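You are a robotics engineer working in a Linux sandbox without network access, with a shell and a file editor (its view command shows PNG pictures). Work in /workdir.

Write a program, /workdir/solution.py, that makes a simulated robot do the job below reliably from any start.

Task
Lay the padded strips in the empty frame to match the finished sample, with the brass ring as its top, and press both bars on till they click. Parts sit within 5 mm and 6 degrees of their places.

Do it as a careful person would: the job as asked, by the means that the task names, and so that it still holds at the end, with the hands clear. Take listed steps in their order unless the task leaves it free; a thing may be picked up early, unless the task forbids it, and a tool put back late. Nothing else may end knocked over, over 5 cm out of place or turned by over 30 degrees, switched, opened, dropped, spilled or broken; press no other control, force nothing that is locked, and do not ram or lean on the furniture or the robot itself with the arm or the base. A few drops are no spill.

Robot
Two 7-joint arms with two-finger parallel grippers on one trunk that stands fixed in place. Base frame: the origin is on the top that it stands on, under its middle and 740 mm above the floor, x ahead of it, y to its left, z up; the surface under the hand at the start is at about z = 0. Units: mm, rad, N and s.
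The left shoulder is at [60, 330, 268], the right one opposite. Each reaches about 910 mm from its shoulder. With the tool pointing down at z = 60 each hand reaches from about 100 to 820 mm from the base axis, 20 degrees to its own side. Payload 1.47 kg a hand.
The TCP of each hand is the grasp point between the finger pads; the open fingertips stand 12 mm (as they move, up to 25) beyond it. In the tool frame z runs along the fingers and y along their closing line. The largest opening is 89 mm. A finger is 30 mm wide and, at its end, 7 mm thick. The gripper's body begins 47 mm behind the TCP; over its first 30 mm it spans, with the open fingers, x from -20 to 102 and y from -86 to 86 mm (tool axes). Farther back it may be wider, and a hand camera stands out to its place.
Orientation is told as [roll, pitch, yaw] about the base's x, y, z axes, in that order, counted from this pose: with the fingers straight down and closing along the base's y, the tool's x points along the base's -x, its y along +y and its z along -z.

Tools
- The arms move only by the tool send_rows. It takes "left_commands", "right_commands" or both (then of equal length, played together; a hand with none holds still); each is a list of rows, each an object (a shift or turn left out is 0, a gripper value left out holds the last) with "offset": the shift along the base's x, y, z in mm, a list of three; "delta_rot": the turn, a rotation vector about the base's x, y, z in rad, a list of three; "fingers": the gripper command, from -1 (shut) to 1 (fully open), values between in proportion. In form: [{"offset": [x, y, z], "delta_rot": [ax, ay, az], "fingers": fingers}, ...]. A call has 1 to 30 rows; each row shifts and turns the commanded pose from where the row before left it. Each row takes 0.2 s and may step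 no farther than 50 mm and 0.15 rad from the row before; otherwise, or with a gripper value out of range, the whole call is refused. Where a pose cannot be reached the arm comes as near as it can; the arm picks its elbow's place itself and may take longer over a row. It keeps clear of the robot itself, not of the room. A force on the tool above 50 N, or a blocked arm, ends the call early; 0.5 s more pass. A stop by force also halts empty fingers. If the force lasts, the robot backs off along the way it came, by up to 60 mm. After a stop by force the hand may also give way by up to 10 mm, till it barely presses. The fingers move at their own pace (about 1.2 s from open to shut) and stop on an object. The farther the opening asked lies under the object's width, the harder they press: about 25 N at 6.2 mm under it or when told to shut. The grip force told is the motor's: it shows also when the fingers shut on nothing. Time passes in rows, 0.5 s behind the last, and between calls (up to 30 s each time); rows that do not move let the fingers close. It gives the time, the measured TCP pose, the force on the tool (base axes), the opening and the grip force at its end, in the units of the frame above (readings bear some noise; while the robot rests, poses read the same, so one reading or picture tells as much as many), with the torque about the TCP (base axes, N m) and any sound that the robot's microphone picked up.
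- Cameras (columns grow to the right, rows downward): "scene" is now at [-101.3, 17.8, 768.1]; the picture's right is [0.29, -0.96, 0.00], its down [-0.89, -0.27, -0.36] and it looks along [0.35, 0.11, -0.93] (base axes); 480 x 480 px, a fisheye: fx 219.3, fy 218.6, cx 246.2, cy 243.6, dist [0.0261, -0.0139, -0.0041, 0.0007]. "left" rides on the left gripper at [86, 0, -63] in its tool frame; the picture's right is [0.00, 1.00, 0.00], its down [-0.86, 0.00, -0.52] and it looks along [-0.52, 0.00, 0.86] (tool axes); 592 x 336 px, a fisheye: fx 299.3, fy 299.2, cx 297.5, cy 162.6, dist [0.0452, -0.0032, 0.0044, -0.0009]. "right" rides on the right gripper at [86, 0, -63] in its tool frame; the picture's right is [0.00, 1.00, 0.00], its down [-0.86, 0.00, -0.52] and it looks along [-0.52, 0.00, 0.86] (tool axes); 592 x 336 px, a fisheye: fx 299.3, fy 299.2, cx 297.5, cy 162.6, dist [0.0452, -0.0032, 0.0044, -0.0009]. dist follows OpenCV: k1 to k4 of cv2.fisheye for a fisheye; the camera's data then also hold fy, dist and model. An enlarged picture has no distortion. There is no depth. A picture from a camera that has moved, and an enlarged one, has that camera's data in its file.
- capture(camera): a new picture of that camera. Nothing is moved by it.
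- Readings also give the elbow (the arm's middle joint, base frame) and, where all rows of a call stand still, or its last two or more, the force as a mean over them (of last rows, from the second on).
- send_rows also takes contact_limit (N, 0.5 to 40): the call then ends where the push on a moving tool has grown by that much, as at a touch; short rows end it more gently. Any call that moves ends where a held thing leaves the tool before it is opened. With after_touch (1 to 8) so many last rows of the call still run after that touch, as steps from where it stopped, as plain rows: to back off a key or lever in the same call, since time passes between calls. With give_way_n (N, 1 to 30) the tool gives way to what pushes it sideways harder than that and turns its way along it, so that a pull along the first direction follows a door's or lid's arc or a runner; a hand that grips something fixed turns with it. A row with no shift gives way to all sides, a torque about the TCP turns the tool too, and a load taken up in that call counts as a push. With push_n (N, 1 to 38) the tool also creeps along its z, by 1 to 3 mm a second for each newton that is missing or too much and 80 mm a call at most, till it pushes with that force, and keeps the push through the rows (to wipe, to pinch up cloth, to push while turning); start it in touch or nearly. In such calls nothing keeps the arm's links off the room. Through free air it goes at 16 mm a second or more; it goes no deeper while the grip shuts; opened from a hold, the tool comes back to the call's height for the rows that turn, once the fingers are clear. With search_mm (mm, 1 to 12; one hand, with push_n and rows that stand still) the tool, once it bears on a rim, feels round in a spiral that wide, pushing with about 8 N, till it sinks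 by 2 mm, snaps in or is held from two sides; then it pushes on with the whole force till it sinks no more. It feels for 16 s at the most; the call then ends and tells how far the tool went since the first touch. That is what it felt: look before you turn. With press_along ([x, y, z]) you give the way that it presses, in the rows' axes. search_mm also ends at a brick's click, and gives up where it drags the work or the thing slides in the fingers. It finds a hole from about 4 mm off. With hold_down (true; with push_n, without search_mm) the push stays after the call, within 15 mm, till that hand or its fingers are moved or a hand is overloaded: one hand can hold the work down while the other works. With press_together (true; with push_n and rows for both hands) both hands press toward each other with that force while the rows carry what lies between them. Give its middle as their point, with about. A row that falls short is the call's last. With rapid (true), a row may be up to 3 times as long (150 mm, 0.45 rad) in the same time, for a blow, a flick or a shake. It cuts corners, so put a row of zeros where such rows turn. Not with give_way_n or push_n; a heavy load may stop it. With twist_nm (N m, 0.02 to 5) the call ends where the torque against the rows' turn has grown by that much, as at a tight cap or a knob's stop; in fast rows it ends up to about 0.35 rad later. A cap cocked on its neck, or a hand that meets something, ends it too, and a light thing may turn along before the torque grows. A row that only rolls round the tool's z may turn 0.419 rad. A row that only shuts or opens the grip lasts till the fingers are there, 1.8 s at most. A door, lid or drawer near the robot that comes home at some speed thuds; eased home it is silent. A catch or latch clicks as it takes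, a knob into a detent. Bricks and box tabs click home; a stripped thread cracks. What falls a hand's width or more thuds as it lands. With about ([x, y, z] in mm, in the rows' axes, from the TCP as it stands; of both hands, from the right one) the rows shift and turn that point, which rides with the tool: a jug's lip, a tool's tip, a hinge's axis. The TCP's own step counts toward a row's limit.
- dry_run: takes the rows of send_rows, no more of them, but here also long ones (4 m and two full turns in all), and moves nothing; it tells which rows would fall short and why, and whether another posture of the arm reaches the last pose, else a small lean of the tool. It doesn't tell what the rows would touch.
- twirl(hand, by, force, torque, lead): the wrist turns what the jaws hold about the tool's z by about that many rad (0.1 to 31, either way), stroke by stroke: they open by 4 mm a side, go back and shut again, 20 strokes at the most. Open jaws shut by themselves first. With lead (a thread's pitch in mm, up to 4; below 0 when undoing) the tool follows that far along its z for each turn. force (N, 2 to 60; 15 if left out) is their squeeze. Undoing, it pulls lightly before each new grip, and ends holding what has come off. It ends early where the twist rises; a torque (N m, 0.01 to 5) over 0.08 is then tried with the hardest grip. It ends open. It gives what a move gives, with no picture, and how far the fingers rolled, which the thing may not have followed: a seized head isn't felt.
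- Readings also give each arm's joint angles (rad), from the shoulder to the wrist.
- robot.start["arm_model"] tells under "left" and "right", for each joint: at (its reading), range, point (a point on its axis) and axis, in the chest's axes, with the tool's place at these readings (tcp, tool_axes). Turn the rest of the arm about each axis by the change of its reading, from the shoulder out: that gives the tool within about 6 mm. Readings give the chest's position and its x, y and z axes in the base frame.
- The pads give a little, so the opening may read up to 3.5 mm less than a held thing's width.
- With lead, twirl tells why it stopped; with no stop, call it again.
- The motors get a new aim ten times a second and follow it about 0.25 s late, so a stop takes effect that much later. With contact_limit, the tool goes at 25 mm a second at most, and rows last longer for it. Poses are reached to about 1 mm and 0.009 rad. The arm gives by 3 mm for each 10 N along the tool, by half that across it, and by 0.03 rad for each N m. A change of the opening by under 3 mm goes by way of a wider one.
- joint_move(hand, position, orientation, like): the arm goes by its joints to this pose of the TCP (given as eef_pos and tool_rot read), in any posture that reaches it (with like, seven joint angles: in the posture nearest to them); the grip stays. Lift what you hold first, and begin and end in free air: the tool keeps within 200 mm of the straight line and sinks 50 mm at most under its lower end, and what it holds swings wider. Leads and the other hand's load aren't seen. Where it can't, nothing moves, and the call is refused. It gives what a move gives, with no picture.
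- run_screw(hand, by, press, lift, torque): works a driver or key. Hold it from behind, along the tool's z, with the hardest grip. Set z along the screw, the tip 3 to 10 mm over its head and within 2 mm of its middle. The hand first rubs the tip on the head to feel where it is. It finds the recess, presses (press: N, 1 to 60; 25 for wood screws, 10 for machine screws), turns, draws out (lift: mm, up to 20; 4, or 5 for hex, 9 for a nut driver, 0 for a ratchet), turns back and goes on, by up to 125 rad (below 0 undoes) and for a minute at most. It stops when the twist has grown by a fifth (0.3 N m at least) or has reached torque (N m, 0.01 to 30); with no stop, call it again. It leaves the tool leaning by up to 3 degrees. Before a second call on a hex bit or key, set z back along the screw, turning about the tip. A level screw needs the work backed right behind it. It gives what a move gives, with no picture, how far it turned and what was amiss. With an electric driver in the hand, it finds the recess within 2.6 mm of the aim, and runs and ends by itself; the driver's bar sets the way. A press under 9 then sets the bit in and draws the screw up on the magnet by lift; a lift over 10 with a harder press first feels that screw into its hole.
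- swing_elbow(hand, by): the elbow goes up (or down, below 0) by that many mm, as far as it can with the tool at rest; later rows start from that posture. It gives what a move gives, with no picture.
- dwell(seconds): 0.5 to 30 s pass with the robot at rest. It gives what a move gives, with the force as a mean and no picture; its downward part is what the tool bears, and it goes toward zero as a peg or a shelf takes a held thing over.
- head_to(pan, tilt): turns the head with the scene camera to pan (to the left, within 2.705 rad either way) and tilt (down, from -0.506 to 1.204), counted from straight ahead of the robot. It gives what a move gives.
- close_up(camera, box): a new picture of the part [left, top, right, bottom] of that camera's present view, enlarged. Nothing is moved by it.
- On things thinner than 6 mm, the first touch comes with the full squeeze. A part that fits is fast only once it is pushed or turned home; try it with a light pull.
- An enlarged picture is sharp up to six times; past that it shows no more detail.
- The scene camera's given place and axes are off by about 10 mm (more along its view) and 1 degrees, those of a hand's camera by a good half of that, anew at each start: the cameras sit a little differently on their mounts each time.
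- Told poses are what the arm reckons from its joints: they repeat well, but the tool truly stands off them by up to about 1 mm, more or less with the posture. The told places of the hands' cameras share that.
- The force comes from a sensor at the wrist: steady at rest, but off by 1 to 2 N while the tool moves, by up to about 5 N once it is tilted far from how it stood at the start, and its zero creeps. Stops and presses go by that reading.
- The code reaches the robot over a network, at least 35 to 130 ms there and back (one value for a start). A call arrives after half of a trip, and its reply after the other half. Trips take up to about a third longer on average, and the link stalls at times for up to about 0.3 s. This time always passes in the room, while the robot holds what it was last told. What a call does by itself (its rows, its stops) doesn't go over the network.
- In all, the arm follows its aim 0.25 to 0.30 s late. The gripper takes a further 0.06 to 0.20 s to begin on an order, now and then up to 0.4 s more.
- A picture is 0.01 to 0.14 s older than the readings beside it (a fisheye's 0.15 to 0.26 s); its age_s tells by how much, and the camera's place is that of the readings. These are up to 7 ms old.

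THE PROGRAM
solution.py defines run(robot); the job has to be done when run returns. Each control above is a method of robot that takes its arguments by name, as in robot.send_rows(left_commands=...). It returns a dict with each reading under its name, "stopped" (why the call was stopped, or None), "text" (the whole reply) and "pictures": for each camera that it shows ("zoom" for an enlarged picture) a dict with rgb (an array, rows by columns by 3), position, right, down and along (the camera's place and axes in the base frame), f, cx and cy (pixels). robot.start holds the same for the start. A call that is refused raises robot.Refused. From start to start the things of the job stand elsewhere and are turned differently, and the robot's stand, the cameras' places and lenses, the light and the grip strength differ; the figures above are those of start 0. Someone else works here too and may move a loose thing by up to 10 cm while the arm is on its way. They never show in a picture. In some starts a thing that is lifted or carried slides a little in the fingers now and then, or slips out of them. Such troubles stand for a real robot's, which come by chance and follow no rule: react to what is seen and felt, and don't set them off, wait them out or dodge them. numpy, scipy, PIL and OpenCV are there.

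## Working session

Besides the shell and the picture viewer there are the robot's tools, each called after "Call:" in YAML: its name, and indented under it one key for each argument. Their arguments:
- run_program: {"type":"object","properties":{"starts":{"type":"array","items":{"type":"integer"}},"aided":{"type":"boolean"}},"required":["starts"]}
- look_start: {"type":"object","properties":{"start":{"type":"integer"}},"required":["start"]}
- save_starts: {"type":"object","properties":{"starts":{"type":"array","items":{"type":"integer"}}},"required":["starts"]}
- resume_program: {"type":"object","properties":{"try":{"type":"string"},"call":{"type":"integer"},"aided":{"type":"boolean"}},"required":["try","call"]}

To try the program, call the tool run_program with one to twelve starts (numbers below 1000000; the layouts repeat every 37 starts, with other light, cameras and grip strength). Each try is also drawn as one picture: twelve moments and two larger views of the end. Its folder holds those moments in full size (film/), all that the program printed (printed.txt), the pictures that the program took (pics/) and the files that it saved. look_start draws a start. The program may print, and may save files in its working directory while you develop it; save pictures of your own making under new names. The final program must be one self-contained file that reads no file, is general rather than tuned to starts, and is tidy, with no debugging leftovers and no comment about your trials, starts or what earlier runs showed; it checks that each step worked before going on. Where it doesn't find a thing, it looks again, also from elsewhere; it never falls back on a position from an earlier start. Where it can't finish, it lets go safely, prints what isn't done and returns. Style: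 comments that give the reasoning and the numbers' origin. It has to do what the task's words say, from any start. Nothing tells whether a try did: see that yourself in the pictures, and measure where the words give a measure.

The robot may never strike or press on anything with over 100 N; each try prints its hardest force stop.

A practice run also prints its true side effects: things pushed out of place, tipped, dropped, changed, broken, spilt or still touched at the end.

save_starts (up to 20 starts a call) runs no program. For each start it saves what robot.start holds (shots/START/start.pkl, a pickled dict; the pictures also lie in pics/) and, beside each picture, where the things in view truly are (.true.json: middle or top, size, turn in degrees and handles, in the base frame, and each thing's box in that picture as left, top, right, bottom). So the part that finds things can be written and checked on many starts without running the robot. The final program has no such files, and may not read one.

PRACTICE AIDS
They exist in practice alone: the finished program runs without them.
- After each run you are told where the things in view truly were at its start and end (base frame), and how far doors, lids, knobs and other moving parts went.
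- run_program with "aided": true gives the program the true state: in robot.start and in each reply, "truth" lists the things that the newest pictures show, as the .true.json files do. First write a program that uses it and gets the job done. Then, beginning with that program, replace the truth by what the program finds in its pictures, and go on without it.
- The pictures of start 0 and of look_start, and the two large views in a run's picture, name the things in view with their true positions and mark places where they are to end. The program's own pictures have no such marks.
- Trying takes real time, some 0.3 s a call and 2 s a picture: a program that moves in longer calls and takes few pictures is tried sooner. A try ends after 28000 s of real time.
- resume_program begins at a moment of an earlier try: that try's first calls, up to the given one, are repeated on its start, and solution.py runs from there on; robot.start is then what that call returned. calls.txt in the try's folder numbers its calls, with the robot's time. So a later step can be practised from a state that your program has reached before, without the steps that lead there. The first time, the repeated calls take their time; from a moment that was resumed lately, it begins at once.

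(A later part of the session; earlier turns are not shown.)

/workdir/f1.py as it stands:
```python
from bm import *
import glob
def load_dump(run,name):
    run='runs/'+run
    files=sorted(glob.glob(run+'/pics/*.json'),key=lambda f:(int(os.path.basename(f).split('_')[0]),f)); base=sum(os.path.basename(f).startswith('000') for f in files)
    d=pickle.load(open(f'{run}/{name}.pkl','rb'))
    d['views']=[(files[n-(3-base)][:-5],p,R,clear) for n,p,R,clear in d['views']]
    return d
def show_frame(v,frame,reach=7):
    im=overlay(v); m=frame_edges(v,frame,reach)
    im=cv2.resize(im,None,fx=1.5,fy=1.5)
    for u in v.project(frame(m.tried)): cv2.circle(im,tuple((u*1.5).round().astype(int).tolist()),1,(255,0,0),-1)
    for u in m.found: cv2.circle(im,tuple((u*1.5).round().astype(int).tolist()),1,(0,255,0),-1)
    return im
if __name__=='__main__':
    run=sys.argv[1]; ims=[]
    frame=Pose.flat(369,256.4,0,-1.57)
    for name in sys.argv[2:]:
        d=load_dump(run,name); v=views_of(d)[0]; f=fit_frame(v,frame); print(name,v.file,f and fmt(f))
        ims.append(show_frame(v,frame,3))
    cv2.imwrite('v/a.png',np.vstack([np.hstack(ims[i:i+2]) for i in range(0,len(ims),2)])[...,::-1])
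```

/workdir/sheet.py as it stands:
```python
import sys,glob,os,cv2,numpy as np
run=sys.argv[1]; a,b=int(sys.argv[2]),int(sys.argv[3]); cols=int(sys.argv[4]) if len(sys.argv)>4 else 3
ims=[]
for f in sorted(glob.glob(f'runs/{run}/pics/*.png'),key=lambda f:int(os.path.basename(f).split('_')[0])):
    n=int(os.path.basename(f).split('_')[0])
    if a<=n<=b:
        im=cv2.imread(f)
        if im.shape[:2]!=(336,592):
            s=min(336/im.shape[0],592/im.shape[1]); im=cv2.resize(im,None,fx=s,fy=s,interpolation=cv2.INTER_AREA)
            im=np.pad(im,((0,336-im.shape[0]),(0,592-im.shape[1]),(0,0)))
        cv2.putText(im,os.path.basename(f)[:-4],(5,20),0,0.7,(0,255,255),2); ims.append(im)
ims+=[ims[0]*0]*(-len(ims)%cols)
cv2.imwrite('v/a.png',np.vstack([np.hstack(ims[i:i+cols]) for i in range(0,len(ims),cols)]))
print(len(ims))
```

View /workdir/v/a.png

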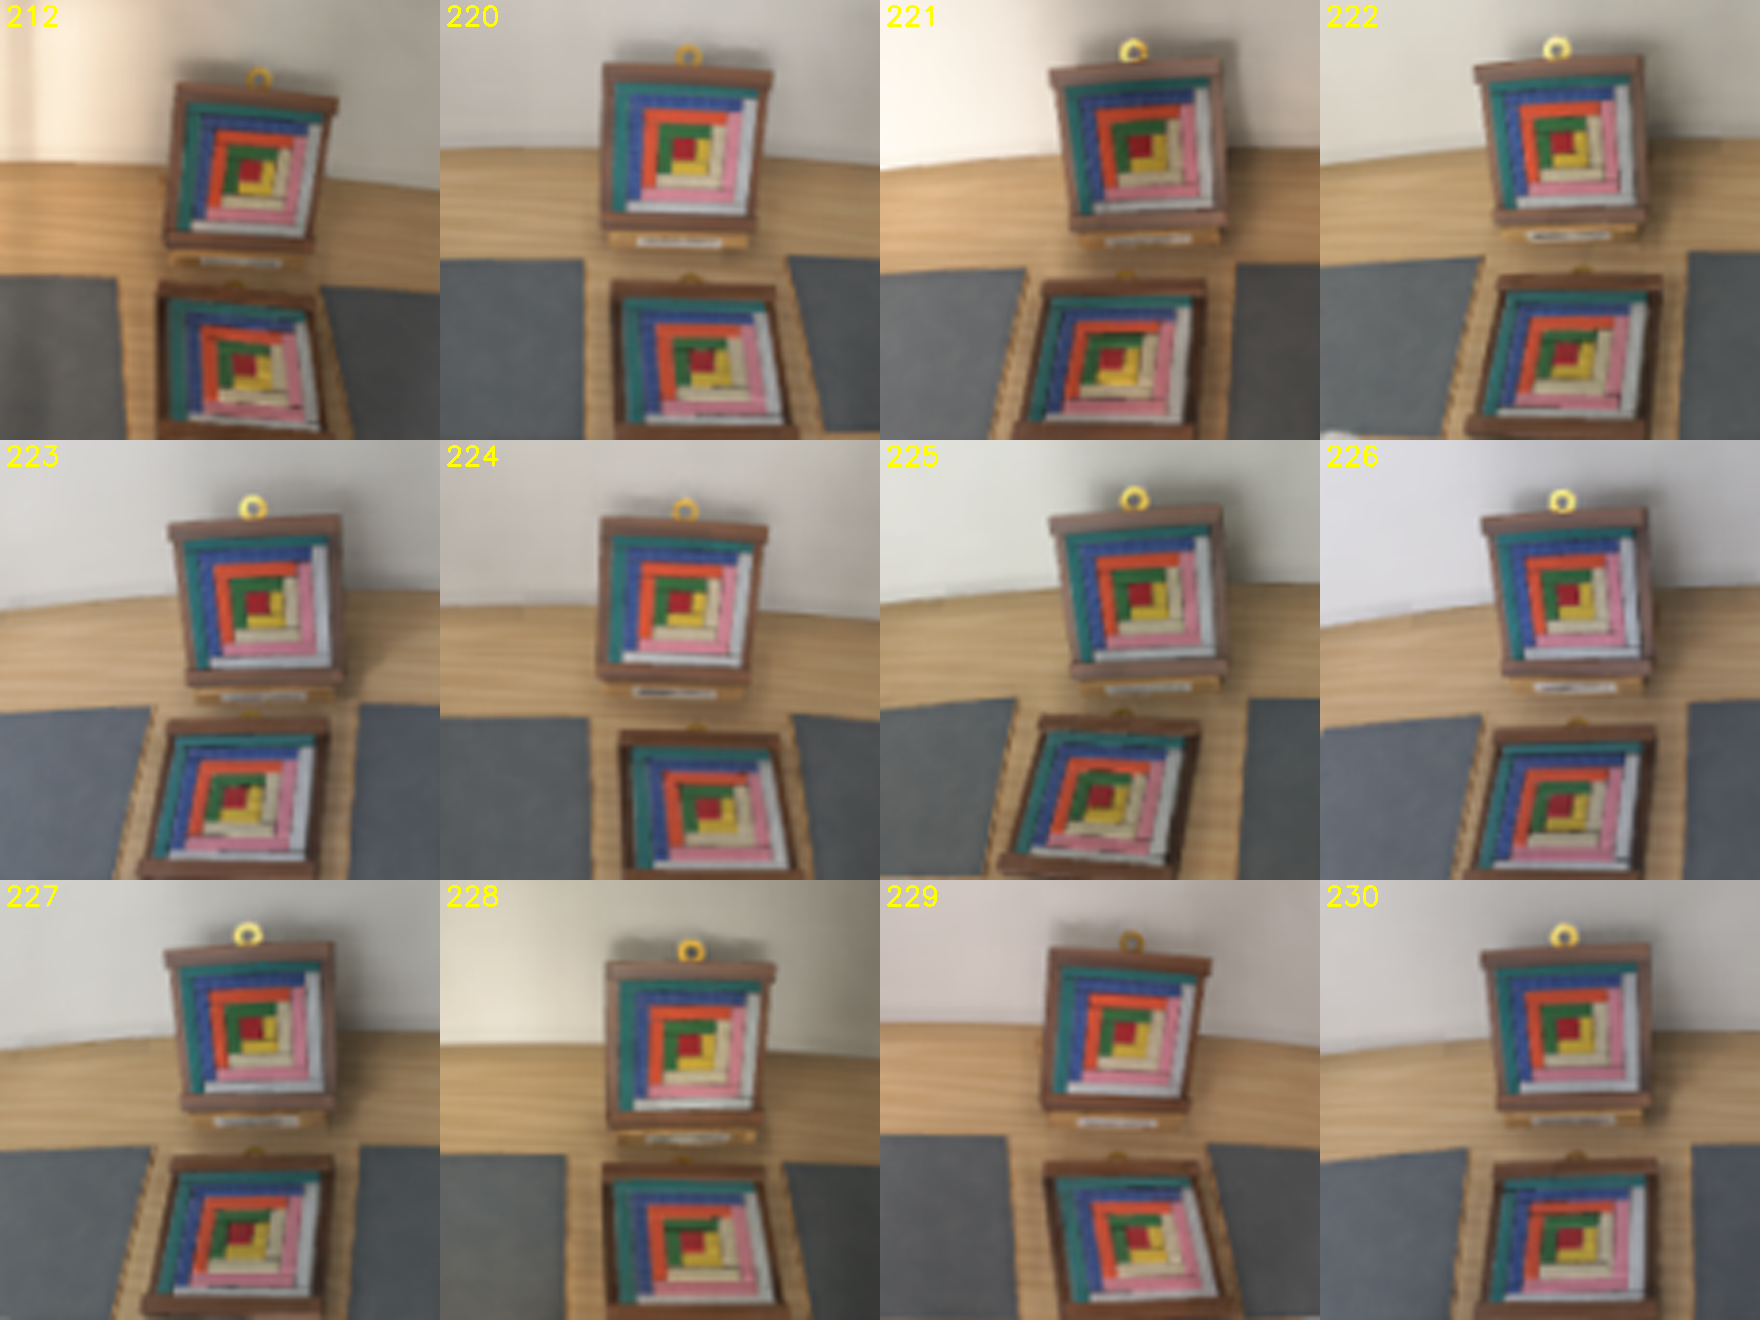

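```bash
cd /workdir && cat c.sh; ./c.sh 045_start223 640 800 190 | head -150
```

```text
#!/bin/sh
grep -v "^$" runs/$1/printed.txt | grep -v "peek" | awk -v a=$2 -v b=$3 '{n=substr($2,2)+0; if (n>=a && n<=b) print}' | sed 's/ piece of / /; s/the //g' | cut -c1-${4:-190}
 940 #640    way <290.6 -95.5 17.0|0.000 0.002 1.577> belief=1.00 odds=1.00 o=0.82
 940 #640    way <290.7 -95.5 18.0|1.569 -0.002 1.579> belief=0.50 odds=1.00 o=0.48
 940 #640    way <290.9 -93.9 19.7|-1.320 0.000 1.573> belief=0.50 odds=0.10 o=0.81
 940 #640 fit teal 172 mm <290.6 -95.5 17.0|0.000 0.002 1.577> q=0.96 L=174.97 o=0.82 e=[1 1] truth=None
 946 #644 grip right <290.9 -77.0 45.4|0.007 -0.005 -1.571> want=[290.5 -77.4 45.4] width=19.60 direct=True skew=False
 948 #646     joint_move ['stopped (right hand): held thing left tool; commanded pose is now measured one']
 950 #646 TROUBLE right arm was stopped: stopped (right hand): held thing left tool; commanded pose is now measured one
 951 #647 look right z=115.00 slant=0.50 side=0.00 across=0.50
 955 #650 locate teal 172 mm ('<357.3 162.3 13.0|0.000 0.000 2.665>', '144.71', '-0.04', np.int64(1)) ('<433.9 228.8 13.0|0.000 0.000 1.551>', '172.00', '0.34', np.int64(-1)) ('<425.6 240.9 
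 955 #650 look right z=250.00 slant=0.50 side=0.00 across=0.50
 958 #653 locate teal 172 mm ('<355.9 162.5 13.0|0.000 0.000 2.672>', '141.20', '-0.02', np.int64(1)) ('<345.8 314.4 13.0|0.000 0.000 0.032>', '172.00', '0.72', np.int64(-1)) ('<354.7 314.6 
 963 #657    way <359.5 312.2 9.0|-0.000 0.002 0.015> belief=1.00 odds=1.00 o=0.59
 963 #657    way <355.0 313.8 14.3|1.505 -0.049 0.021> belief=0.75 odds=1.00 o=0.72
 963 #657    way <355.1 312.5 10.0|-1.569 0.000 0.018> belief=0.75 odds=1.00 o=0.67
 963 #657    way <354.2 314.8 11.0|-0.088 -0.017 -3.128> belief=0.75 odds=100.00 o=0.34
 963 #657 fit teal 172 mm <354.2 314.8 11.0|-0.088 -0.017 -3.128> q=0.62 L=185.26 o=0.34 e=[-1 1] truth=None
 963 #657 TROUBLE views of teal 172 mm don't agree
 966 #658 look right z=115.00 slant=0.50 side=0.00 across=0.50
 970 #661 locate teal 172 mm ('<349.7 319.7 13.0|0.000 0.000 0.010>', '175.94', '0.58', np.int64(1)) ('<350.0 319.7 13.0|0.000 0.000 -3.130>', '175.59', '0.58', np.int64(1)) ('<347.9 329.3 3
 974 #665    way <352.7 312.0 13.0|0.506 0.015 -3.136> belief=1.00 odds=1.00 o=0.39
 974 #665    way <350.1 311.6 11.8|1.856 -0.006 -3.134> belief=0.75 odds=0.10 o=0.48
 974 #665    way <351.5 314.1 11.1|-1.310 -0.003 -3.131> belief=0.75 odds=1.00 o=0.57
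 974 #665    way <345.4 312.2 9.0|-0.001 0.006 -0.004> belief=0.75 odds=90.51 o=0.26
 974 #665 fit teal 172 mm <345.4 312.2 9.0|-0.001 0.006 -0.004> q=0.66 L=182.75 o=0.26 e=[1 1] truth=None
 974 #665 TROUBLE views of teal 172 mm don't agree
 976 #666 look right z=170.00 slant=0.50 side=-0.45 across=0.50
 980 #669 locate teal 172 mm ('<346.1 320.6 13.0|0.000 0.000 -3.130>', '177.55', '0.62', np.int64(1)) ('<346.3 320.6 13.0|0.000 0.000 -3.130>', '177.09', '0.61', np.int64(1)) ('<336.3 330.6 
 980 #669 look right z=115.00 slant=0.50 side=0.45 across=0.50
 986 #672    way <347.6 312.5 13.0|0.871 0.013 -3.124> belief=1.00 odds=1.00 o=0.52
 986 #672    way <351.8 312.4 11.6|1.238 0.001 0.010> belief=0.75 odds=0.10 o=0.69
 986 #672    way <349.9 312.5 12.1|-1.113 0.010 -3.126> belief=0.75 odds=1.00 o=0.51
 986 #672    way <347.2 316.6 9.7|-0.068 -0.003 0.011> belief=0.75 odds=100.00 o=0.34
 986 #672 fit teal 172 mm <347.2 316.6 9.7|-0.068 -0.003 0.011> q=0.44 L=184.66 o=0.34 e=[1 1] truth=None
 986 #672 TROUBLE views of teal 172 mm don't agree
 986 #672 look left z=115.00 slant=0.50 side=0.45 across=0.50
 998 #678 locate teal 172 mm ('<356.0 318.1 13.0|0.000 0.000 -3.142>', '175.44', '0.61', np.int64(1)) ('<356.2 317.9 13.0|0.000 0.000 3.140>', '175.08', '0.59', np.int64(1)) ('<364.6 328.0 3
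1004 #682    way <351.8 311.0 9.0|0.001 -0.002 -3.137> belief=1.00 odds=1.00 o=0.48
1004 #682    way <352.2 310.1 11.4|1.858 -0.001 -3.138> belief=0.75 odds=0.10 o=0.49
1004 #682    way <353.3 312.3 11.4|-1.281 -0.005 -3.139> belief=0.75 odds=1.00 o=0.54
1004 #682    way <354.7 315.5 11.8|0.227 0.018 -0.003> belief=0.75 odds=100.00 o=0.55
1004 #682 fit teal 172 mm <354.7 315.5 11.8|0.227 0.018 -0.003> q=0.66 L=183.39 o=0.55 e=[1 1] truth=None
1004 #682 look left z=250.00 slant=0.50 side=0.00 across=0.46
1008 #685    way <355.4 313.5 11.8|0.301 -0.009 -3.138> belief=1.00 odds=1.00 o=0.59
1008 #685    way <353.5 310.8 11.7|1.833 -0.006 -3.142> belief=0.75 odds=0.10 o=0.52
1008 #685    way <351.9 312.4 11.6|-1.277 -0.008 -3.139> belief=0.75 odds=1.00 o=0.47
1008 #685    way <352.2 309.6 11.0|-0.307 0.003 0.005> belief=0.75 odds=1000.00 o=0.30
1008 #685 fit teal 172 mm <352.2 309.6 11.0|-0.307 0.003 0.005> q=0.52 L=182.66 o=0.30 e=[1 1] truth=None
1014 #688 TROUBLE fingers didn't get down beside teal 172 mm
1017 #689 look left z=250.00 slant=0.50 side=0.00 across=0.46
1021 #692 locate teal 172 mm ('<352.1 315.5 11.0|0.000 0.000 3.141>', '183.66', '0.64', np.int64(1)) ('<239.4 540.9 13.0|0.000 0.000 1.579>', '172.00', '0.90', np.int64(-1)) ('<352.5 316.3 1
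1026 #696    way <356.1 313.2 12.0|0.350 -0.010 -3.139> belief=1.00 odds=1.00 o=0.68
1026 #696    way <357.3 314.1 14.2|1.842 -0.001 -3.138> belief=0.75 odds=1.00 o=0.71
1026 #696    way <351.3 312.4 12.9|-1.273 -0.024 -3.141> belief=0.75 odds=1.00 o=0.61
1026 #696    way <357.5 311.7 14.0|-0.245 -0.043 0.024> belief=0.75 odds=100.00 o=0.52
1026 #696 fit teal 172 mm <357.5 311.7 14.0|-0.245 -0.043 0.024> q=0.63 L=173.41 o=0.52 e=[1 1] truth=None
1026 #696 look left z=115.00 slant=0.50 side=-0.45 across=0.50
1031 #699    way <357.6 324.3 42.7|0.262 0.006 -3.136> belief=1.00 odds=1.00 o=0.33
1031 #699    way <357.2 326.7 39.6|1.691 -0.005 -3.136> belief=0.75 odds=10.00 o=0.40
1031 #699    way <360.5 325.5 42.2|-1.003 0.005 -3.135> belief=0.75 odds=1.00 o=0.30
1031 #699    way <356.7 324.4 38.9|-0.331 0.002 0.002> belief=0.75 odds=1000.00 o=0.47
1031 #699 fit teal 172 mm <356.7 324.4 38.9|-0.331 0.002 0.002> q=0.05 L=166.92 o=0.47 e=[1 1] truth=None
1031 #699 TROUBLE views of teal 172 mm don't agree
1031 #699 look left z=250.00 slant=0.50 side=0.00 across=0.46
1034 #702 locate teal 172 mm ('<348.2 310.2 14.0|0.000 0.000 3.134>', '183.49', '0.32', np.int64(1)) ('<302.5 311.3 13.0|0.000 0.000 0.056>', '99.26', '0.33', np.int64(1)) ('<310.6 301.9 33.
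1034 #702 look left z=250.00 slant=0.50 side=-0.45 across=0.50
1038 #705 locate teal 172 mm ('<354.5 309.7 14.0|0.000 0.000 3.116>', '183.72', '0.29', np.int64(1)) ('<435.4 260.2 13.0|0.000 0.000 1.596>', '112.18', '0.63', np.int64(1)) ('<439.2 246.2 33
1042 #709    way <434.7 233.9 17.7|-0.002 0.104 1.584> belief=1.00 odds=1.00 o=0.62
1042 #709    way <434.9 231.6 21.7|1.537 0.141 1.579> belief=0.75 odds=1.00 o=0.49
1042 #709    way <435.5 233.6 15.5|-1.057 0.050 1.581> belief=0.75 odds=1.00 o=0.60
1042 #709    way <436.0 225.9 15.0|-0.002 0.000 -1.578> belief=0.75 odds=83.58 o=0.47
1042 #709 fit teal 172 mm <436.0 225.9 15.0|-0.002 0.000 -1.578> q=0.63 L=174.07 o=0.47 e=[1 1] truth=None
1042 #709 look left z=115.00 slant=0.50 side=-0.45 across=0.50
1047 #712    way <434.7 229.3 9.0|0.000 0.000 1.583> belief=1.00 odds=1.00 o=0.44
1047 #712    way <434.2 231.6 10.0|1.570 -0.001 1.579> belief=0.75 odds=0.10 o=0.45
1047 #712    way <437.0 230.4 10.0|-1.572 -0.001 1.577> belief=0.75 odds=1.00 o=0.30
1047 #712    way <434.3 223.4 9.0|-0.000 -0.001 -1.566> belief=0.75 odds=831.84 o=0.38
1047 #712 fit teal 172 mm <434.3 223.4 9.0|-0.000 -0.001 -1.566> q=0.53 L=178.64 o=0.38 e=[1 1] truth=None
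1054 #715 TROUBLE fingers didn't get down beside teal 172 mm
1057 #716 look left z=115.00 slant=0.50 side=0.00 across=0.50
1061 #719 locate teal 172 mm ('<437.6 230.9 9.0|0.000 0.000 1.585>', '174.66', '0.58', np.int64(1)) ('<351.1 344.5 13.0|0.000 0.000 -3.118>', '172.00', '0.53', np.int64(-1)) ('<355.5 328.4 3
1067 #723    way <435.2 231.8 9.0|0.001 0.003 1.567> belief=1.00 odds=1.00 o=0.44
1067 #723    way <435.8 232.7 16.0|1.571 -0.001 1.564> belief=0.75 odds=1.00 o=0.52
1067 #723    way <438.0 233.1 10.0|-1.570 0.000 1.571> belief=0.75 odds=10.00 o=0.62
1067 #723    way <436.7 230.3 9.3|-0.044 0.000 -1.568> belief=0.75 odds=100.00 o=0.44
1067 #723 fit teal 172 mm <436.7 230.3 9.3|-0.044 0.000 -1.568> q=0.54 L=176.07 o=0.44 e=[1 1] truth=None
1067 #723 look left z=250.00 slant=0.50 side=0.45 across=0.63
1075 #726    way <433.4 235.1 12.8|0.447 0.015 1.574> belief=1.00 odds=1.00 o=0.53
1075 #726    way <435.1 235.0 10.0|1.572 0.004 1.559> belief=0.75 odds=0.10 o=0.42
1075 #726    way <434.7 232.4 11.7|-1.141 -0.006 1.568> belief=0.75 odds=1.00 o=0.47
1075 #726    way <433.3 235.0 11.7|-0.338 -0.009 -1.561> belief=0.75 odds=1000.00 o=0.47
1075 #726 fit teal 172 mm <433.3 235.0 11.7|-0.338 -0.009 -1.561> q=0.37 L=175.36 o=0.47 e=[1 1] truth=None
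1075 #726 TROUBLE views of teal 172 mm don't agree
1075 #726 look right z=170.00 slant=0.50 side=0.45 across=0.50
1087 #732 locate teal 172 mm ('<437.8 225.9 9.3|0.000 0.000 1.598>', '183.17', '0.57', np.int64(1)) ('<192.1 350.6 13.0|0.000 0.000 -0.069>', '172.00', '0.61', np.int64(-1)) ('<206.9 336.1 3
1087 #732 look right z=170.00 slant=0.50 side=-0.45 across=0.50
1093 #735    way <436.2 220.2 12.6|-0.467 -0.012 1.580> belief=1.00 odds=1.00 o=0.40
1093 #735    way <431.9 226.2 16.0|1.569 0.001 1.587> belief=0.75 odds=0.10 o=0.50
1093 #735    way <434.5 229.4 11.4|-1.196 0.003 1.584> belief=0.75 odds=1.00 o=0.48
1093 #735    way <433.2 237.5 15.0|0.001 0.000 -1.561> belief=0.75 odds=100.00 o=0.29
1093 #735 fit teal 172 mm <433.2 237.5 15.0|0.001 0.000 -1.561> q=0.48 L=184.72 o=0.29 e=[1 1] truth=None
1093 #735 look right z=170.00 slant=0.50 side=0.00 across=0.50
1097 #738    way <433.9 231.4 9.0|0.000 0.000 1.604> belief=1.00 odds=1.00 o=0.39
1097 #738    way <434.7 229.2 13.7|1.718 -0.036 1.606> belief=0.75 odds=0.01 o=0.57
1097 #738    way <434.9 230.9 11.3|-1.229 0.004 1.584> belief=0.75 odds=1.00 o=0.45
1097 #738    way <435.0 224.0 10.2|-0.152 -0.003 -1.551> belief=0.75 odds=1000.00 o=0.36
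1097 #738 fit teal 172 mm <435.0 224.0 10.2|-0.152 -0.003 -1.551> q=0.38 L=185.42 o=0.36 e=[1 1] truth=None
1097 #738 TROUBLE views of teal 172 mm don't agree
1097 #738 look right z=170.00 slant=0.50 side=0.00 across=0.50
1104 #741 locate teal 172 mm ('<441.9 230.2 15.0|0.000 0.000 1.593>', '178.26', '0.55', np.int64(1)) ('<440.8 229.9 13.0|0.000 0.000 1.592>', '180.38', '0.53', np.int64(1)) ('<450.9 231.6 33
1110 #745    way <437.1 232.4 11.8|-0.302 0.010 1.592> belief=1.00 odds=1.00 o=0.51
1110 #745    way <438.4 233.5 13.6|1.345 0.034 1.589> belief=0.75 odds=1.00 o=0.38
1110 #745    way <436.7 233.7 11.5|-1.112 0.002 1.587> belief=0.75 odds=1.00 o=0.60
1110 #745    way <440.7 231.4 9.0|0.000 -0.000 -1.558> belief=0.75 odds=100.00 o=0.22
1110 #745 fit teal 172 mm <440.7 231.4 9.0|0.000 -0.000 -1.558> q=0.55 L=178.08 o=0.22 e=[1 1] truth=None
1110 #745 look right z=250.00 slant=0.50 side=-0.45 across=0.50
1114 #748    way <437.1 232.3 11.6|-0.347 0.005 1.591> belief=1.00 odds=1.00 o=0.50
1114 #748    way <436.4 234.9 10.0|1.570 0.003 1.569> belief=0.75 odds=0.10 o=0.32
1114 #748    way <436.3 232.6 11.3|-1.146 0.001 1.583> belief=0.75 odds=1.00 o=0.44
1114 #748    way <438.6 232.6 10.3|0.116 -0.006 -1.555> belief=0.75 odds=1000.00 o=0.36
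1114 #748 fit teal 172 mm <438.6 232.6 10.3|0.116 -0.006 -1.555> q=0.46 L=182.72 o=0.36 e=[1 1] truth=None
1122 #751 TROUBLE fingers didn't get down beside teal 172 mm
1124 #752 look right z=250.00 slant=0.50 side=0.45 across=0.63
1128 #755 locate teal 172 mm ('<438.8 228.7 10.3|0.000 0.000 1.589>', '182.03', '0.50', np.int64(1)) ('<276.0 348.8 13.0|0.000 0.000 -0.011>', '208.21', '0.51', np.int64(1)) ('<298.1 336.2 3
1133 #759    way <436.6 230.3 9.0|-0.001 0.002 1.586> belief=1.00 odds=1.00 o=0.44
1133 #759    way <436.3 228.8 12.2|1.311 -0.017 1.588> belief=0.75 odds=1.00 o=0.43
1133 #759    way <436.8 225.4 11.5|-1.149 0.004 1.593> belief=0.75 odds=1.00 o=0.60
1133 #759    way <434.9 228.8 11.9|0.442 0.006 -1.559> belief=0.75 odds=61.62 o=0.57
1133 #759 fit teal 172 mm <434.9 228.8 11.9|0.442 0.006 -1.559> q=0.59 L=180.58 o=0.57 e=[1 1] truth=None
1133 #759 look right z=250.00 slant=0.50 side=0.00 across=0.46
1141 #762    way <436.3 231.9 9.0|-0.001 -0.001 1.588> belief=1.00 odds=1.00 o=0.36
1141 #762    way <436.6 223.2 10.0|1.568 -0.001 1.587> belief=0.75 odds=0.10 o=0.44
1141 #762    way <436.2 228.8 11.9|-1.199 0.009 1.596> belief=0.75 odds=1.00 o=0.48
1141 #762    way <438.5 229.6 9.0|0.000 0.000 -1.568> belief=0.75 odds=921.30 o=0.29
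1141 #762 fit teal 172 mm <438.5 229.6 9.0|0.000 0.000 -1.568> q=0.45 L=181.92 o=0.29 e=[1 1] truth=None
1141 #762 push left <475.5 289.7 37.0|0.000 0.600 0.789> way=[-39 -0.1 0] cost=9.23
1163 #771 look left z=170.00 slant=0.50 side=-0.45 across=0.50
1168 #774 locate teal 172 mm ('<436.9 235.8 9.0|0.000 0.000 1.582>', '176.32', '0.47', np.int64(1)) ('<438.7 242.6 13.0|0.000 0.000 1.588>', '163.18', '0.45', np.int64(1)) ('<448.0 248.9 33.
1171 #777    way <358.8 312.9 15.0|-0.000 0.002 -0.018> belief=1.00 odds=1.00 o=0.57
1171 #777    way <357.0 313.1 14.5|1.615 -0.026 0.007> belief=0.75 odds=1.00 o=0.69
1171 #777    way <355.9 311.6 14.2|-1.494 -0.030 0.003> belief=0.75 odds=1.00 o=0.76
1171 #777    way <356.4 310.9 15.1|0.023 0.072 -3.115> belief=0.75 odds=100.00 o=0.40
1171 #777 fit teal 172 mm <356.4 310.9 15.1|0.023 0.072 -3.115> q=0.66 L=176.53 o=0.40 e=[1 1] truth=None
1171 #777 look left z=250.00 slant=0.50 side=0.45 across=0.50
1175 #780    way <351.8 313.0 15.0|0.000 0.005 -0.012> belief=1.00 odds=1.00 o=0.42
1175 #780    way <354.1 313.0 10.0|1.571 0.003 0.008> belief=0.75 odds=1.00 o=0.53
1175 #780    way <357.9 311.3 16.0|-1.570 0.001 0.004> belief=0.75 odds=0.10 o=0.63
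1175 #780    way <350.2 310.7 13.9|0.208 -0.044 -3.117> belief=0.75 odds=1000.00 o=0.29
1175 #780 fit teal 172 mm <350.2 310.7 13.9|0.208 -0.044 -3.117> q=0.50 L=180.67 o=0.29 e=[1 1] truth=None
1182 #783 TROUBLE fingers didn't get down beside teal 172 mm
1185 #784 look left z=250.00 slant=0.50 side=-0.45 across=0.63
```

```bash
cd /workdir && ./c.sh 045_start225 510 524 220; echo; ./c.sh 045_start230 338 375 220
```

```text
 727 #512 in hand <-17.9 -0.0 28.4|-0.000 0.000 -0.000> <-17.2 0.5 28.4|-0.001 0.001 -0.007> sure=0.82
 727 #512 frame <344.5 259.6 0.0|0.000 0.000 -1.627>
 727 #512 lay <356.5 345.4 43.4|-0.001 -0.001 3.079> rise=6.45 tight=True aside=3.50
 732 #515 level <359.9 345.1 53.7|-0.005 0.000 3.081> want=[359.6 344.8 53.9] force=[1.3 0.6 -0.3]
 733 #516 lower <358.7 345.4 54.3|-0.002 0.010 3.077> met=-0.59 force=[1.1 0.7 -0.6]
 736 #519 TROUBLE left arm fell short: None
 742 #524 in hand <-17.2 0.5 28.4|-0.001 0.001 -0.007> <-17.1 0.4 28.6|-0.002 0.001 -0.008> sure=0.82
 742 #524 frame <343.0 259.4 0.0|0.000 0.000 -1.619>
 742 #524 lay <354.3 345.2 43.5|-0.002 -0.001 3.086> rise=6.33 tight=True aside=9

 519 #340    way <280.4 265.6 9.0|0.000 0.000 3.013> belief=1.00 odds=1.00 o=0.62
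 519 #340    way <280.0 265.3 10.0|1.570 0.000 2.967> belief=0.50 odds=1.00 o=0.76
 519 #340    way <280.2 266.7 10.0|-1.571 0.000 2.970> belief=0.50 odds=10.00 o=0.79
 519 #340 fit yellow 32 mm <280.2 266.7 10.0|-1.571 0.000 2.970> q=0.79 L=32.47 o=0.79 e=[1 1] truth=None
 519 #340 look right z=115.00 slant=0.50 side=-0.45 across=0.45
 522 #343    way <280.2 266.4 9.0|-0.000 0.000 3.027> belief=1.00 odds=1.00 o=0.60
 522 #343    way <279.8 265.7 10.0|1.571 0.000 2.972> belief=0.50 odds=0.10 o=0.70
 522 #343    way <280.0 267.0 10.0|-1.571 0.000 2.976> belief=0.50 odds=10.00 o=0.74
 522 #343 fit yellow 32 mm <280.0 267.0 10.0|-1.571 0.000 2.976> q=0.82 L=32.35 o=0.74 e=[1 1] truth=None
 529 #346 TROUBLE right arm fell short: None
 532 #347 look right z=115.00 slant=0.50 side=0.45 across=0.50
 536 #350 locate yellow 32 mm ('<278.6 265.0 10.0|0.000 0.000 2.999>', '32.28', '0.76', np.int64(1)) ('<280.2 266.3 13.0|0.000 0.000 3.019>', '31.49', '0.74', np.int64(1))
 542 #354    way <280.0 266.1 9.0|0.000 0.000 2.997> belief=1.00 odds=1.00 o=0.55
 542 #354    way <279.9 265.2 10.0|1.570 -0.000 2.986> belief=0.50 odds=1.00 o=0.80
 542 #354    way <280.1 266.7 10.0|-1.571 -0.000 2.995> belief=0.50 odds=10.00 o=0.82
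 542 #354 fit yellow 32 mm <280.1 266.7 10.0|-1.571 -0.000 2.995> q=0.77 L=32.39 o=0.82 e=[1 1] truth=None
 542 #354 look right z=115.00 slant=0.50 side=0.00 across=0.46
 550 #357    way <279.8 266.4 9.0|-0.000 0.000 3.023> belief=1.00 odds=1.00 o=0.61
 550 #357    way <279.7 265.4 10.0|1.571 -0.000 2.997> belief=0.50 odds=0.10 o=0.75
 550 #357    way <280.0 266.8 10.0|-1.571 -0.000 3.000> belief=0.50 odds=10.00 o=0.82
 550 #357 fit yellow 32 mm <280.0 266.8 10.0|-1.571 -0.000 3.000> q=0.82 L=32.16 o=0.82 e=[1 1] truth=None
 559 #361 TROUBLE right arm fell short: None
 562 #362 look right z=170.00 slant=0.50 side=0.45 across=0.45
 565 #365 locate yellow 32 mm ('<278.3 266.3 10.0|0.000 0.000 -0.174>', '32.28', '0.87', np.int64(1)) ('<113.9 444.3 13.0|0.000 0.000 1.200>', '47.00', '0.56', np.int64(1)) ('<279.6 264.7 13.0|0.000 0.000 -0.187>', '31.7
 568 #368    way <278.7 266.8 9.0|0.000 0.000 -0.173> belief=1.00 odds=1.00 o=0.59
 568 #368    way <279.2 267.2 10.0|1.571 -0.000 -0.171> belief=0.50 odds=1.00 o=0.75
 568 #368    way <278.9 266.0 10.0|-1.571 -0.000 -0.152> belief=0.50 odds=0.10 o=0.73
 568 #368 fit yellow 32 mm <278.7 266.8 9.0|0.000 0.000 -0.173> q=0.83 L=33.46 o=0.59 e=[1 1] truth=None
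 577 #372 grip right <278.7 266.9 37.7|-0.005 0.000 2.974> want=[278.7 266.8 37.4] width=18.10 direct=True skew=False
 578 #373 TROUBLE fingers shut to 18.1 mm on yellow 32 mm
 582 #374 look right z=170.00 slant=0.50 side=-0.45 across=0.63
```

```bash
cd /workdir && ./c.sh 045_start223 783 830 250 | grep -v " way " | head -40; python3 sheet.py 045_start223 647 682
```

```text
1182 #783 TROUBLE fingers didn't get down beside teal 172 mm
1185 #784 look left z=250.00 slant=0.50 side=-0.45 across=0.63
1188 #787 locate teal 172 mm ('<347.1 318.5 13.9|0.000 0.000 0.002>', '180.75', '0.55', np.int64(1)) ('<241.4 539.8 13.0|0.000 0.000 1.581>', '172.00', '0.97', np.int64(-1)) ('<361.6 318.0 13.0|0.000 0.000 3.138>', '152.98', '0.59', np.int64(1)) ('<3
1193 #791 fit teal 172 mm <244.0 548.7 20.5|0.114 0.039 1.569> q=0.90 L=185.51 o=0.65 e=[-1 1] truth=None
1193 #791 look left z=115.00 slant=0.50 side=0.00 across=0.50
1198 #794 fit teal 172 mm <244.7 552.0 17.0|-0.000 0.001 1.570> q=0.89 L=190.17 o=0.54 e=[1 1] truth=None
1198 #794 TROUBLE what was taken for teal 172 mm is teal piece of 192 mm
1204 #799 look left z=115.00 slant=0.50 side=0.00 across=0.50
1212 #803 locate teal 172 mm ('<301.1 -79.3 13.0|0.000 0.000 1.667>', '178.02', '0.98', np.int64(1)) ('<301.1 -79.3 13.0|0.000 0.000 1.666>', '178.02', '0.98', np.int64(1))
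1218 #807 fit teal 172 mm <298.8 -79.2 17.0|-0.000 -0.001 1.669> q=0.96 L=173.01 o=0.92 e=[1 1] truth=None
1224 #810 grip left <300.3 -97.0 46.0|0.002 -0.003 1.669> want=[300.6 -97.1 44.9] width=19.60 direct=True skew=False
1228 #814 in hand <-17.8 -0.0 29.1|0.000 0.000 0.000> <-19.2 -0.1 29.4|-0.000 -0.004 -0.000> sure=0.88
1228 #814 frame <348.9 228.5 0.0|0.000 0.000 -1.568>
1228 #814 lay <357.7 314.4 44.5|-0.000 0.004 -3.139> rise=5.03 tight=True aside=3.50
1235 #820 level <360.4 313.3 54.9|0.000 0.004 -3.138> want=[360.9 314 55] force=[0.3 -0.5 -0.7]
1239 #825 end <353.4 314.1 56.2|0.000 0.096 -3.140> want=[354.1 314.4 56.1] force=[0 -1.1 -1.1] turn=[0 -0.001 0.001]
1245 #829 press 3.00 high=0.40 force=[-0.3 -1 0]
1246 #830 saved 15 real=1721.86
1246 #830 look left z=115.00 slant=0.50 side=0.00 across=0.50
3
```

View /workdir/v/a.png

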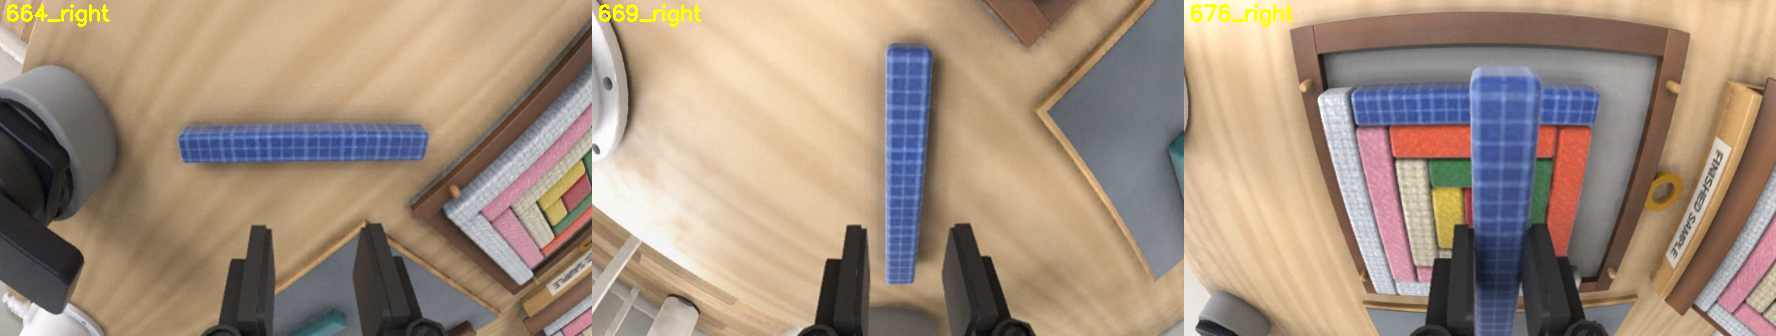

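```bash
cd /workdir && cat src/z_debug.py | sed -n 1,87p; ls runs/045_start223 | head -20; ls runs/045_start223 | wc -l; awk '{print}' runs/045_start223/calls.txt | grep -nE " (94[6-9]|95[0-9]|96[0-9])\.[0-9]" | head -30
```

```text
import time, pickle, os
T0 = time.time()
JOB = None
def fmt(v):
    if isinstance(v, Pose):
        R = v.R @ DOWN if v.R[2, 2] < -0.3 else v.R
        return "<%s|%s>" % (" ".join("%.1f" % x for x in v.p), " ".join("%.3f" % x for x in Rotation.from_matrix(R).as_euler("xyz")))
    if isinstance(v, np.ndarray): return "[%s]" % " ".join("%.4g" % round(x, 3 if np.abs(v).max() < 0.2 else 1) for x in v.ravel())
    if isinstance(v, (float, np.floating)): return "%.2f" % v
    return str(v)
import builtins, traceback
def print(*a, **k):
    note("TROUBLE", *a)
    if a and isinstance(a[0], Exception) and not isinstance(a[0], Trouble): builtins.print(traceback.format_exc()[-900:])
def note(*a, **k):
    builtins.print("%4.0f" % (JOB.readings["time"] if JOB else 0), "#%d" % CALLS[0], *map(fmt, a), *("%s=%s" % (n, fmt(v)) for n, v in k.items()), flush=True)
CALLS = [0]
class Spy:
    def __init__(s, robot): s._r = robot; s.start = robot.start; s.Refused = robot.Refused
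    def __getattr__(s, name):
        f = getattr(s._r, name)
        def g(**k):
            CALLS[0] += 1
            r = f(**k)
            if name in ('capture', 'close_up'):
                TRUTH['n'] = TRUTH.get('n', 2) + 1
                if 'truth' in r: TRUTH['t'] = r['truth']
            extra = [l for l in r['text'].split('\n') if not (l.startswith(('left_', 'right_', 'chest', 'head', 'time')) or 'joints allow' in l or l.startswith('stops so far'))]
            extra = [e for e in extra if 'changed by as much' not in e]
            if name in ('send_rows', 'joint_move') and extra: note('   ', name, [e[:18] if 'changed by as much' in e else e[:150] for e in extra])
            return r
        return g
def save(job, name):
    r = job.robot; job.robot = None
    for a in job.arms: a.robot = None
    ch = job.chart; v = ch.views; ch.views = []; like = ch.like; ch.like = {'wood': like['wood']}
    pts = ch.points; ch.points = pts.astype(np.float32)
    def plain(o):
        if isinstance(o, Pose): return ('Pose', o.p, o.R)
        if isinstance(o, (list, tuple)): return type(o)(plain(x) for x in o)
        return o
    st = dict(frame=plain(job.frame), sample=plain(job.sample), lay=job.lay, furniture=plain(job.furniture), scene_mount=job.scene_mount,
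              parts=[(p.colour, p.size, plain(p.slot), plain(p.pose), p.done) for p in job.parts],
              arms=[(a.mount, a.tip_error, plain(a.aim)) for a in job.arms], call=CALLS[0],
              start={k: v for k, v in r.start.items() if k != 'pictures'}, wood=(like['wood'] * 255).astype(np.uint8), tray=(like['tray'] * 255).astype(np.uint8), seen=ch.seen)
    pickle.dump(st, open(name + '.pkl', 'wb'))
    ch.views = v; ch.like = like; ch.points = pts
    job.robot = r
    for a in job.arms: a.robot = r
def load(robot, path):
    st = pickle.load(open(path, 'rb'))
    def rich(o):
        if isinstance(o, tuple) and len(o) == 3 and isinstance(o[0], str): return Pose(o[1], o[2])
        if isinstance(o, (list, tuple)): return type(o)(rich(x) for x in o)
        return o
    now = robot.start; robot.start = {**st['start'], **{k: v for k, v in now.items() if k != 'arm_model'}}
    job = Job(robot); job.frame = rich(st['frame']); job.sample = rich(st['sample']); job.lay = st['lay']; job.furniture[:] = rich(st['furniture']); job.scene_mount = st['scene_mount']
    W = job.furniture; job.table = (W[0][0], (-5, W[1][2][1], -1e3), (W[0][1][0], W[2][1][1], 1e3))
    for c, size, slot, pose, done in st['parts']:
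        p = Part(c, BAR if c == 'brown' else size, rich(slot)); p.pose = rich(pose); p.done = done; job.parts.append(p)
        if p.is_bar: p.slot = Pose((0, np.sign(p.slot.p[1]) * PEG_ACROSS, RAIL + BAR[2] / 2))
    for a, (m, t, aim) in zip(job.arms, st['arms']): a.mount, a.tip_error, a.aim = m, t, rich(aim)
    ch = Chart.__new__(Chart); xs, ys = np.arange(-40, 820, 2.5), np.arange(-1020, 1020, 2.5)
    ch.points = np.stack([*np.meshgrid(xs, ys, indexing='ij'), np.full((len(xs), len(ys)), 16.)], -1); ch.like = {k: st.get(k, 0 * st['wood']) / np.float32(255) for k in ('wood', 'tray')}; ch.seen = st['seen']; ch.views = []
    job.ready = True; job.chart = ch; CALLS[0] = st['call']
    return job
TRUTH = {}
def true_of(part, pose):
    T = [t for t in TRUTH.get('t', []) if abs(t['size'][0] - part.size[0]) < 3 or part.is_bar]
    if not T: return None
    t = min(T, key=lambda t: np.linalg.norm(t['centre'] - pose.p))
    return "%s,%s,%s" % (t['centre'], t['yaw'], t['tilt'])
ND = [0]
def dump(kind, views, part, guess, **k):
    ND[0] += 1
    pickle.dump(dict(kind=kind, views=[(v.call, v.pose.p, v.pose.R, np.packbits(v.clear > 0)) for v in views], colour=part and part.colour, size=part and part.size, guess=(guess.p, guess.R),
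                     truth=TRUTH.get('t'), **{n: (v.p, v.R) if isinstance(v, Pose) else v for n, v in k.items()}), open('d%03d_%s.pkl' % (CALLS[0], kind), 'wb'))
_vi = View.__init__
def _init(s, picture, *a):
    _vi(s, picture, *a); s.call = TRUTH.get('n')
View.__init__ = _init

def peek(arm, part):
    if 'truth' in arm.robot.start:
        arm.robot.capture(camera=arm.hand)
        note('peek', arm.pose, arm.opening, arm.force, true_of(part, arm.pose))
calls.txt
d069_fit.pkl
d090_fit.pkl
d100_hand.pkl
d124_fit.pkl
d136_hand.pkl
d154_fit.pkl
d173_fit.pkl
d187_fit.pkl
d190_fit.pkl
d208_fit.pkl
d216_hand.pkl
d234_fit.pkl
d241_hand.pkl
d259_fit.pkl
d269_hand.pkl
d284_fit.pkl
d295_hand.pkl
d313_fit.pkl
d320_hand.pkl
98
643:643 946.2 s send_rows
644:644 947.8 s send_rows
645:645 949.8 s joint_move
646:646 950.9 s dwell
647:647 953.7 s joint_move
648:648 954.8 s dwell
649:649 954.9 s capture
650:650 956.9 s joint_move
651:651 957.9 s dwell
652:652 958.0 s capture
653:653 960.8 s joint_move
654:654 962.3 s send_rows
655:655 963.3 s dwell
656:656 963.4 s capture
657:657 965.6 s send_rows
658:658 968.4 s joint_move
659:659 969.5 s dwell
660:660 969.5 s capture
```

```bash
cd /workdir && cat sheet.py; cat f8.py | head -60; ls runs/045_start223/pics | sed -n 150,200p | tr '\n' ' '
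```

```text
import sys,glob,os,cv2,numpy as np
run=sys.argv[1]; a,b=int(sys.argv[2]),int(sys.argv[3]); cols=int(sys.argv[4]) if len(sys.argv)>4 else 3
ims=[]
for f in sorted(glob.glob(f'runs/{run}/pics/*.png'),key=lambda f:int(os.path.basename(f).split('_')[0])):
    n=int(os.path.basename(f).split('_')[0])
    if a<=n<=b:
        im=cv2.imread(f)
        if im.shape[:2]!=(336,592):
            s=min(336/im.shape[0],592/im.shape[1]); im=cv2.resize(im,None,fx=s,fy=s,interpolation=cv2.INTER_AREA)
            im=np.pad(im,((0,336-im.shape[0]),(0,592-im.shape[1]),(0,0)))
        cv2.putText(im,os.path.basename(f)[:-4],(5,20),0,0.7,(0,255,255),2); ims.append(im)
ims+=[ims[0]*0]*(-len(ims)%cols)
cv2.imwrite('v/a.png',np.vstack([np.hstack(ims[i:i+cols]) for i in range(0,len(ims),cols)]))
print(len(ims))
# show the views of dumps
from f1 import *
run=sys.argv[1]; ims=[]
for name in sys.argv[2:]:
    d=load_dump(run,os.path.basename(glob.glob(f'runs/{run}/d{int(name):03d}_*.pkl')[0])[:-4])
    ims+=[overlay(v) for v in views_of(d)]
ims+=[ims[0]*0]*(-len(ims)%3)
cv2.imwrite('v/a.png',np.vstack([np.hstack(ims[i:i+3]) for i in range(0,len(ims),3)])[...,::-1])
509_left.png 517_left.json 517_left.png 520_left.json 520_left.png 534_left.json 534_left.png 538_left.json 538_left.png 552_left.json 552_left.png 556_left.json 556_left.png 564_left.json 564_left.png 579_left.json 579_left.png 584_left.json 584_left.png 591_left.json 591_left.png 606_zoom.json 606_zoom.png 607_zoom.json 607_zoom.png 608_zoom.json 608_zoom.png 612_left.json 612_left.png 615_left.json 615_left.png 620_left.json 620_left.png 635_left.json 635_left.png 639_left.json 639_left.png 646_left.json 646_left.png 664_right.json 664_right.png 669_right.json 669_right.png 676_right.json 676_right.png 690_right.json 690_right.png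 695_right.json 695_right.png 705_right.json 705_right.png 
```

```bash
cd /workdir && cat f1.py; OMP_NUM_THREADS=1 python3 f8.py 045_start223 657 682 712
```

```text
from bm import *
import glob
def load_dump(run,name):
    run='runs/'+run
    files=sorted(glob.glob(run+'/pics/*.json'),key=lambda f:(int(os.path.basename(f).split('_')[0]),f)); base=sum(os.path.basename(f).startswith('000') for f in files)
    d=pickle.load(open(f'{run}/{name}.pkl','rb'))
    d['views']=[(files[n-(3-base)][:-5],p,R,clear) for n,p,R,clear in d['views']]
    return d
def show_frame(v,frame,reach=7):
    im=overlay(v); m=frame_edges(v,frame,reach)
    im=cv2.resize(im,None,fx=1.5,fy=1.5)
    for u in v.project(frame(m.tried)): cv2.circle(im,tuple((u*1.5).round().astype(int).tolist()),1,(255,0,0),-1)
    for u in m.found: cv2.circle(im,tuple((u*1.5).round().astype(int).tolist()),1,(0,255,0),-1)
    return im
if __name__=='__main__':
    run=sys.argv[1]; ims=[]
    frame=Pose.flat(369,256.4,0,-1.57)
    for name in sys.argv[2:]:
        d=load_dump(run,name); v=views_of(d)[0]; f=fit_frame(v,frame); print(name,v.file,f and fmt(f))
        ims.append(show_frame(v,frame,3))
    cv2.imwrite('v/a.png',np.vstack([np.hstack(ims[i:i+2]) for i in range(0,len(ims),2)])[...,::-1])
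```

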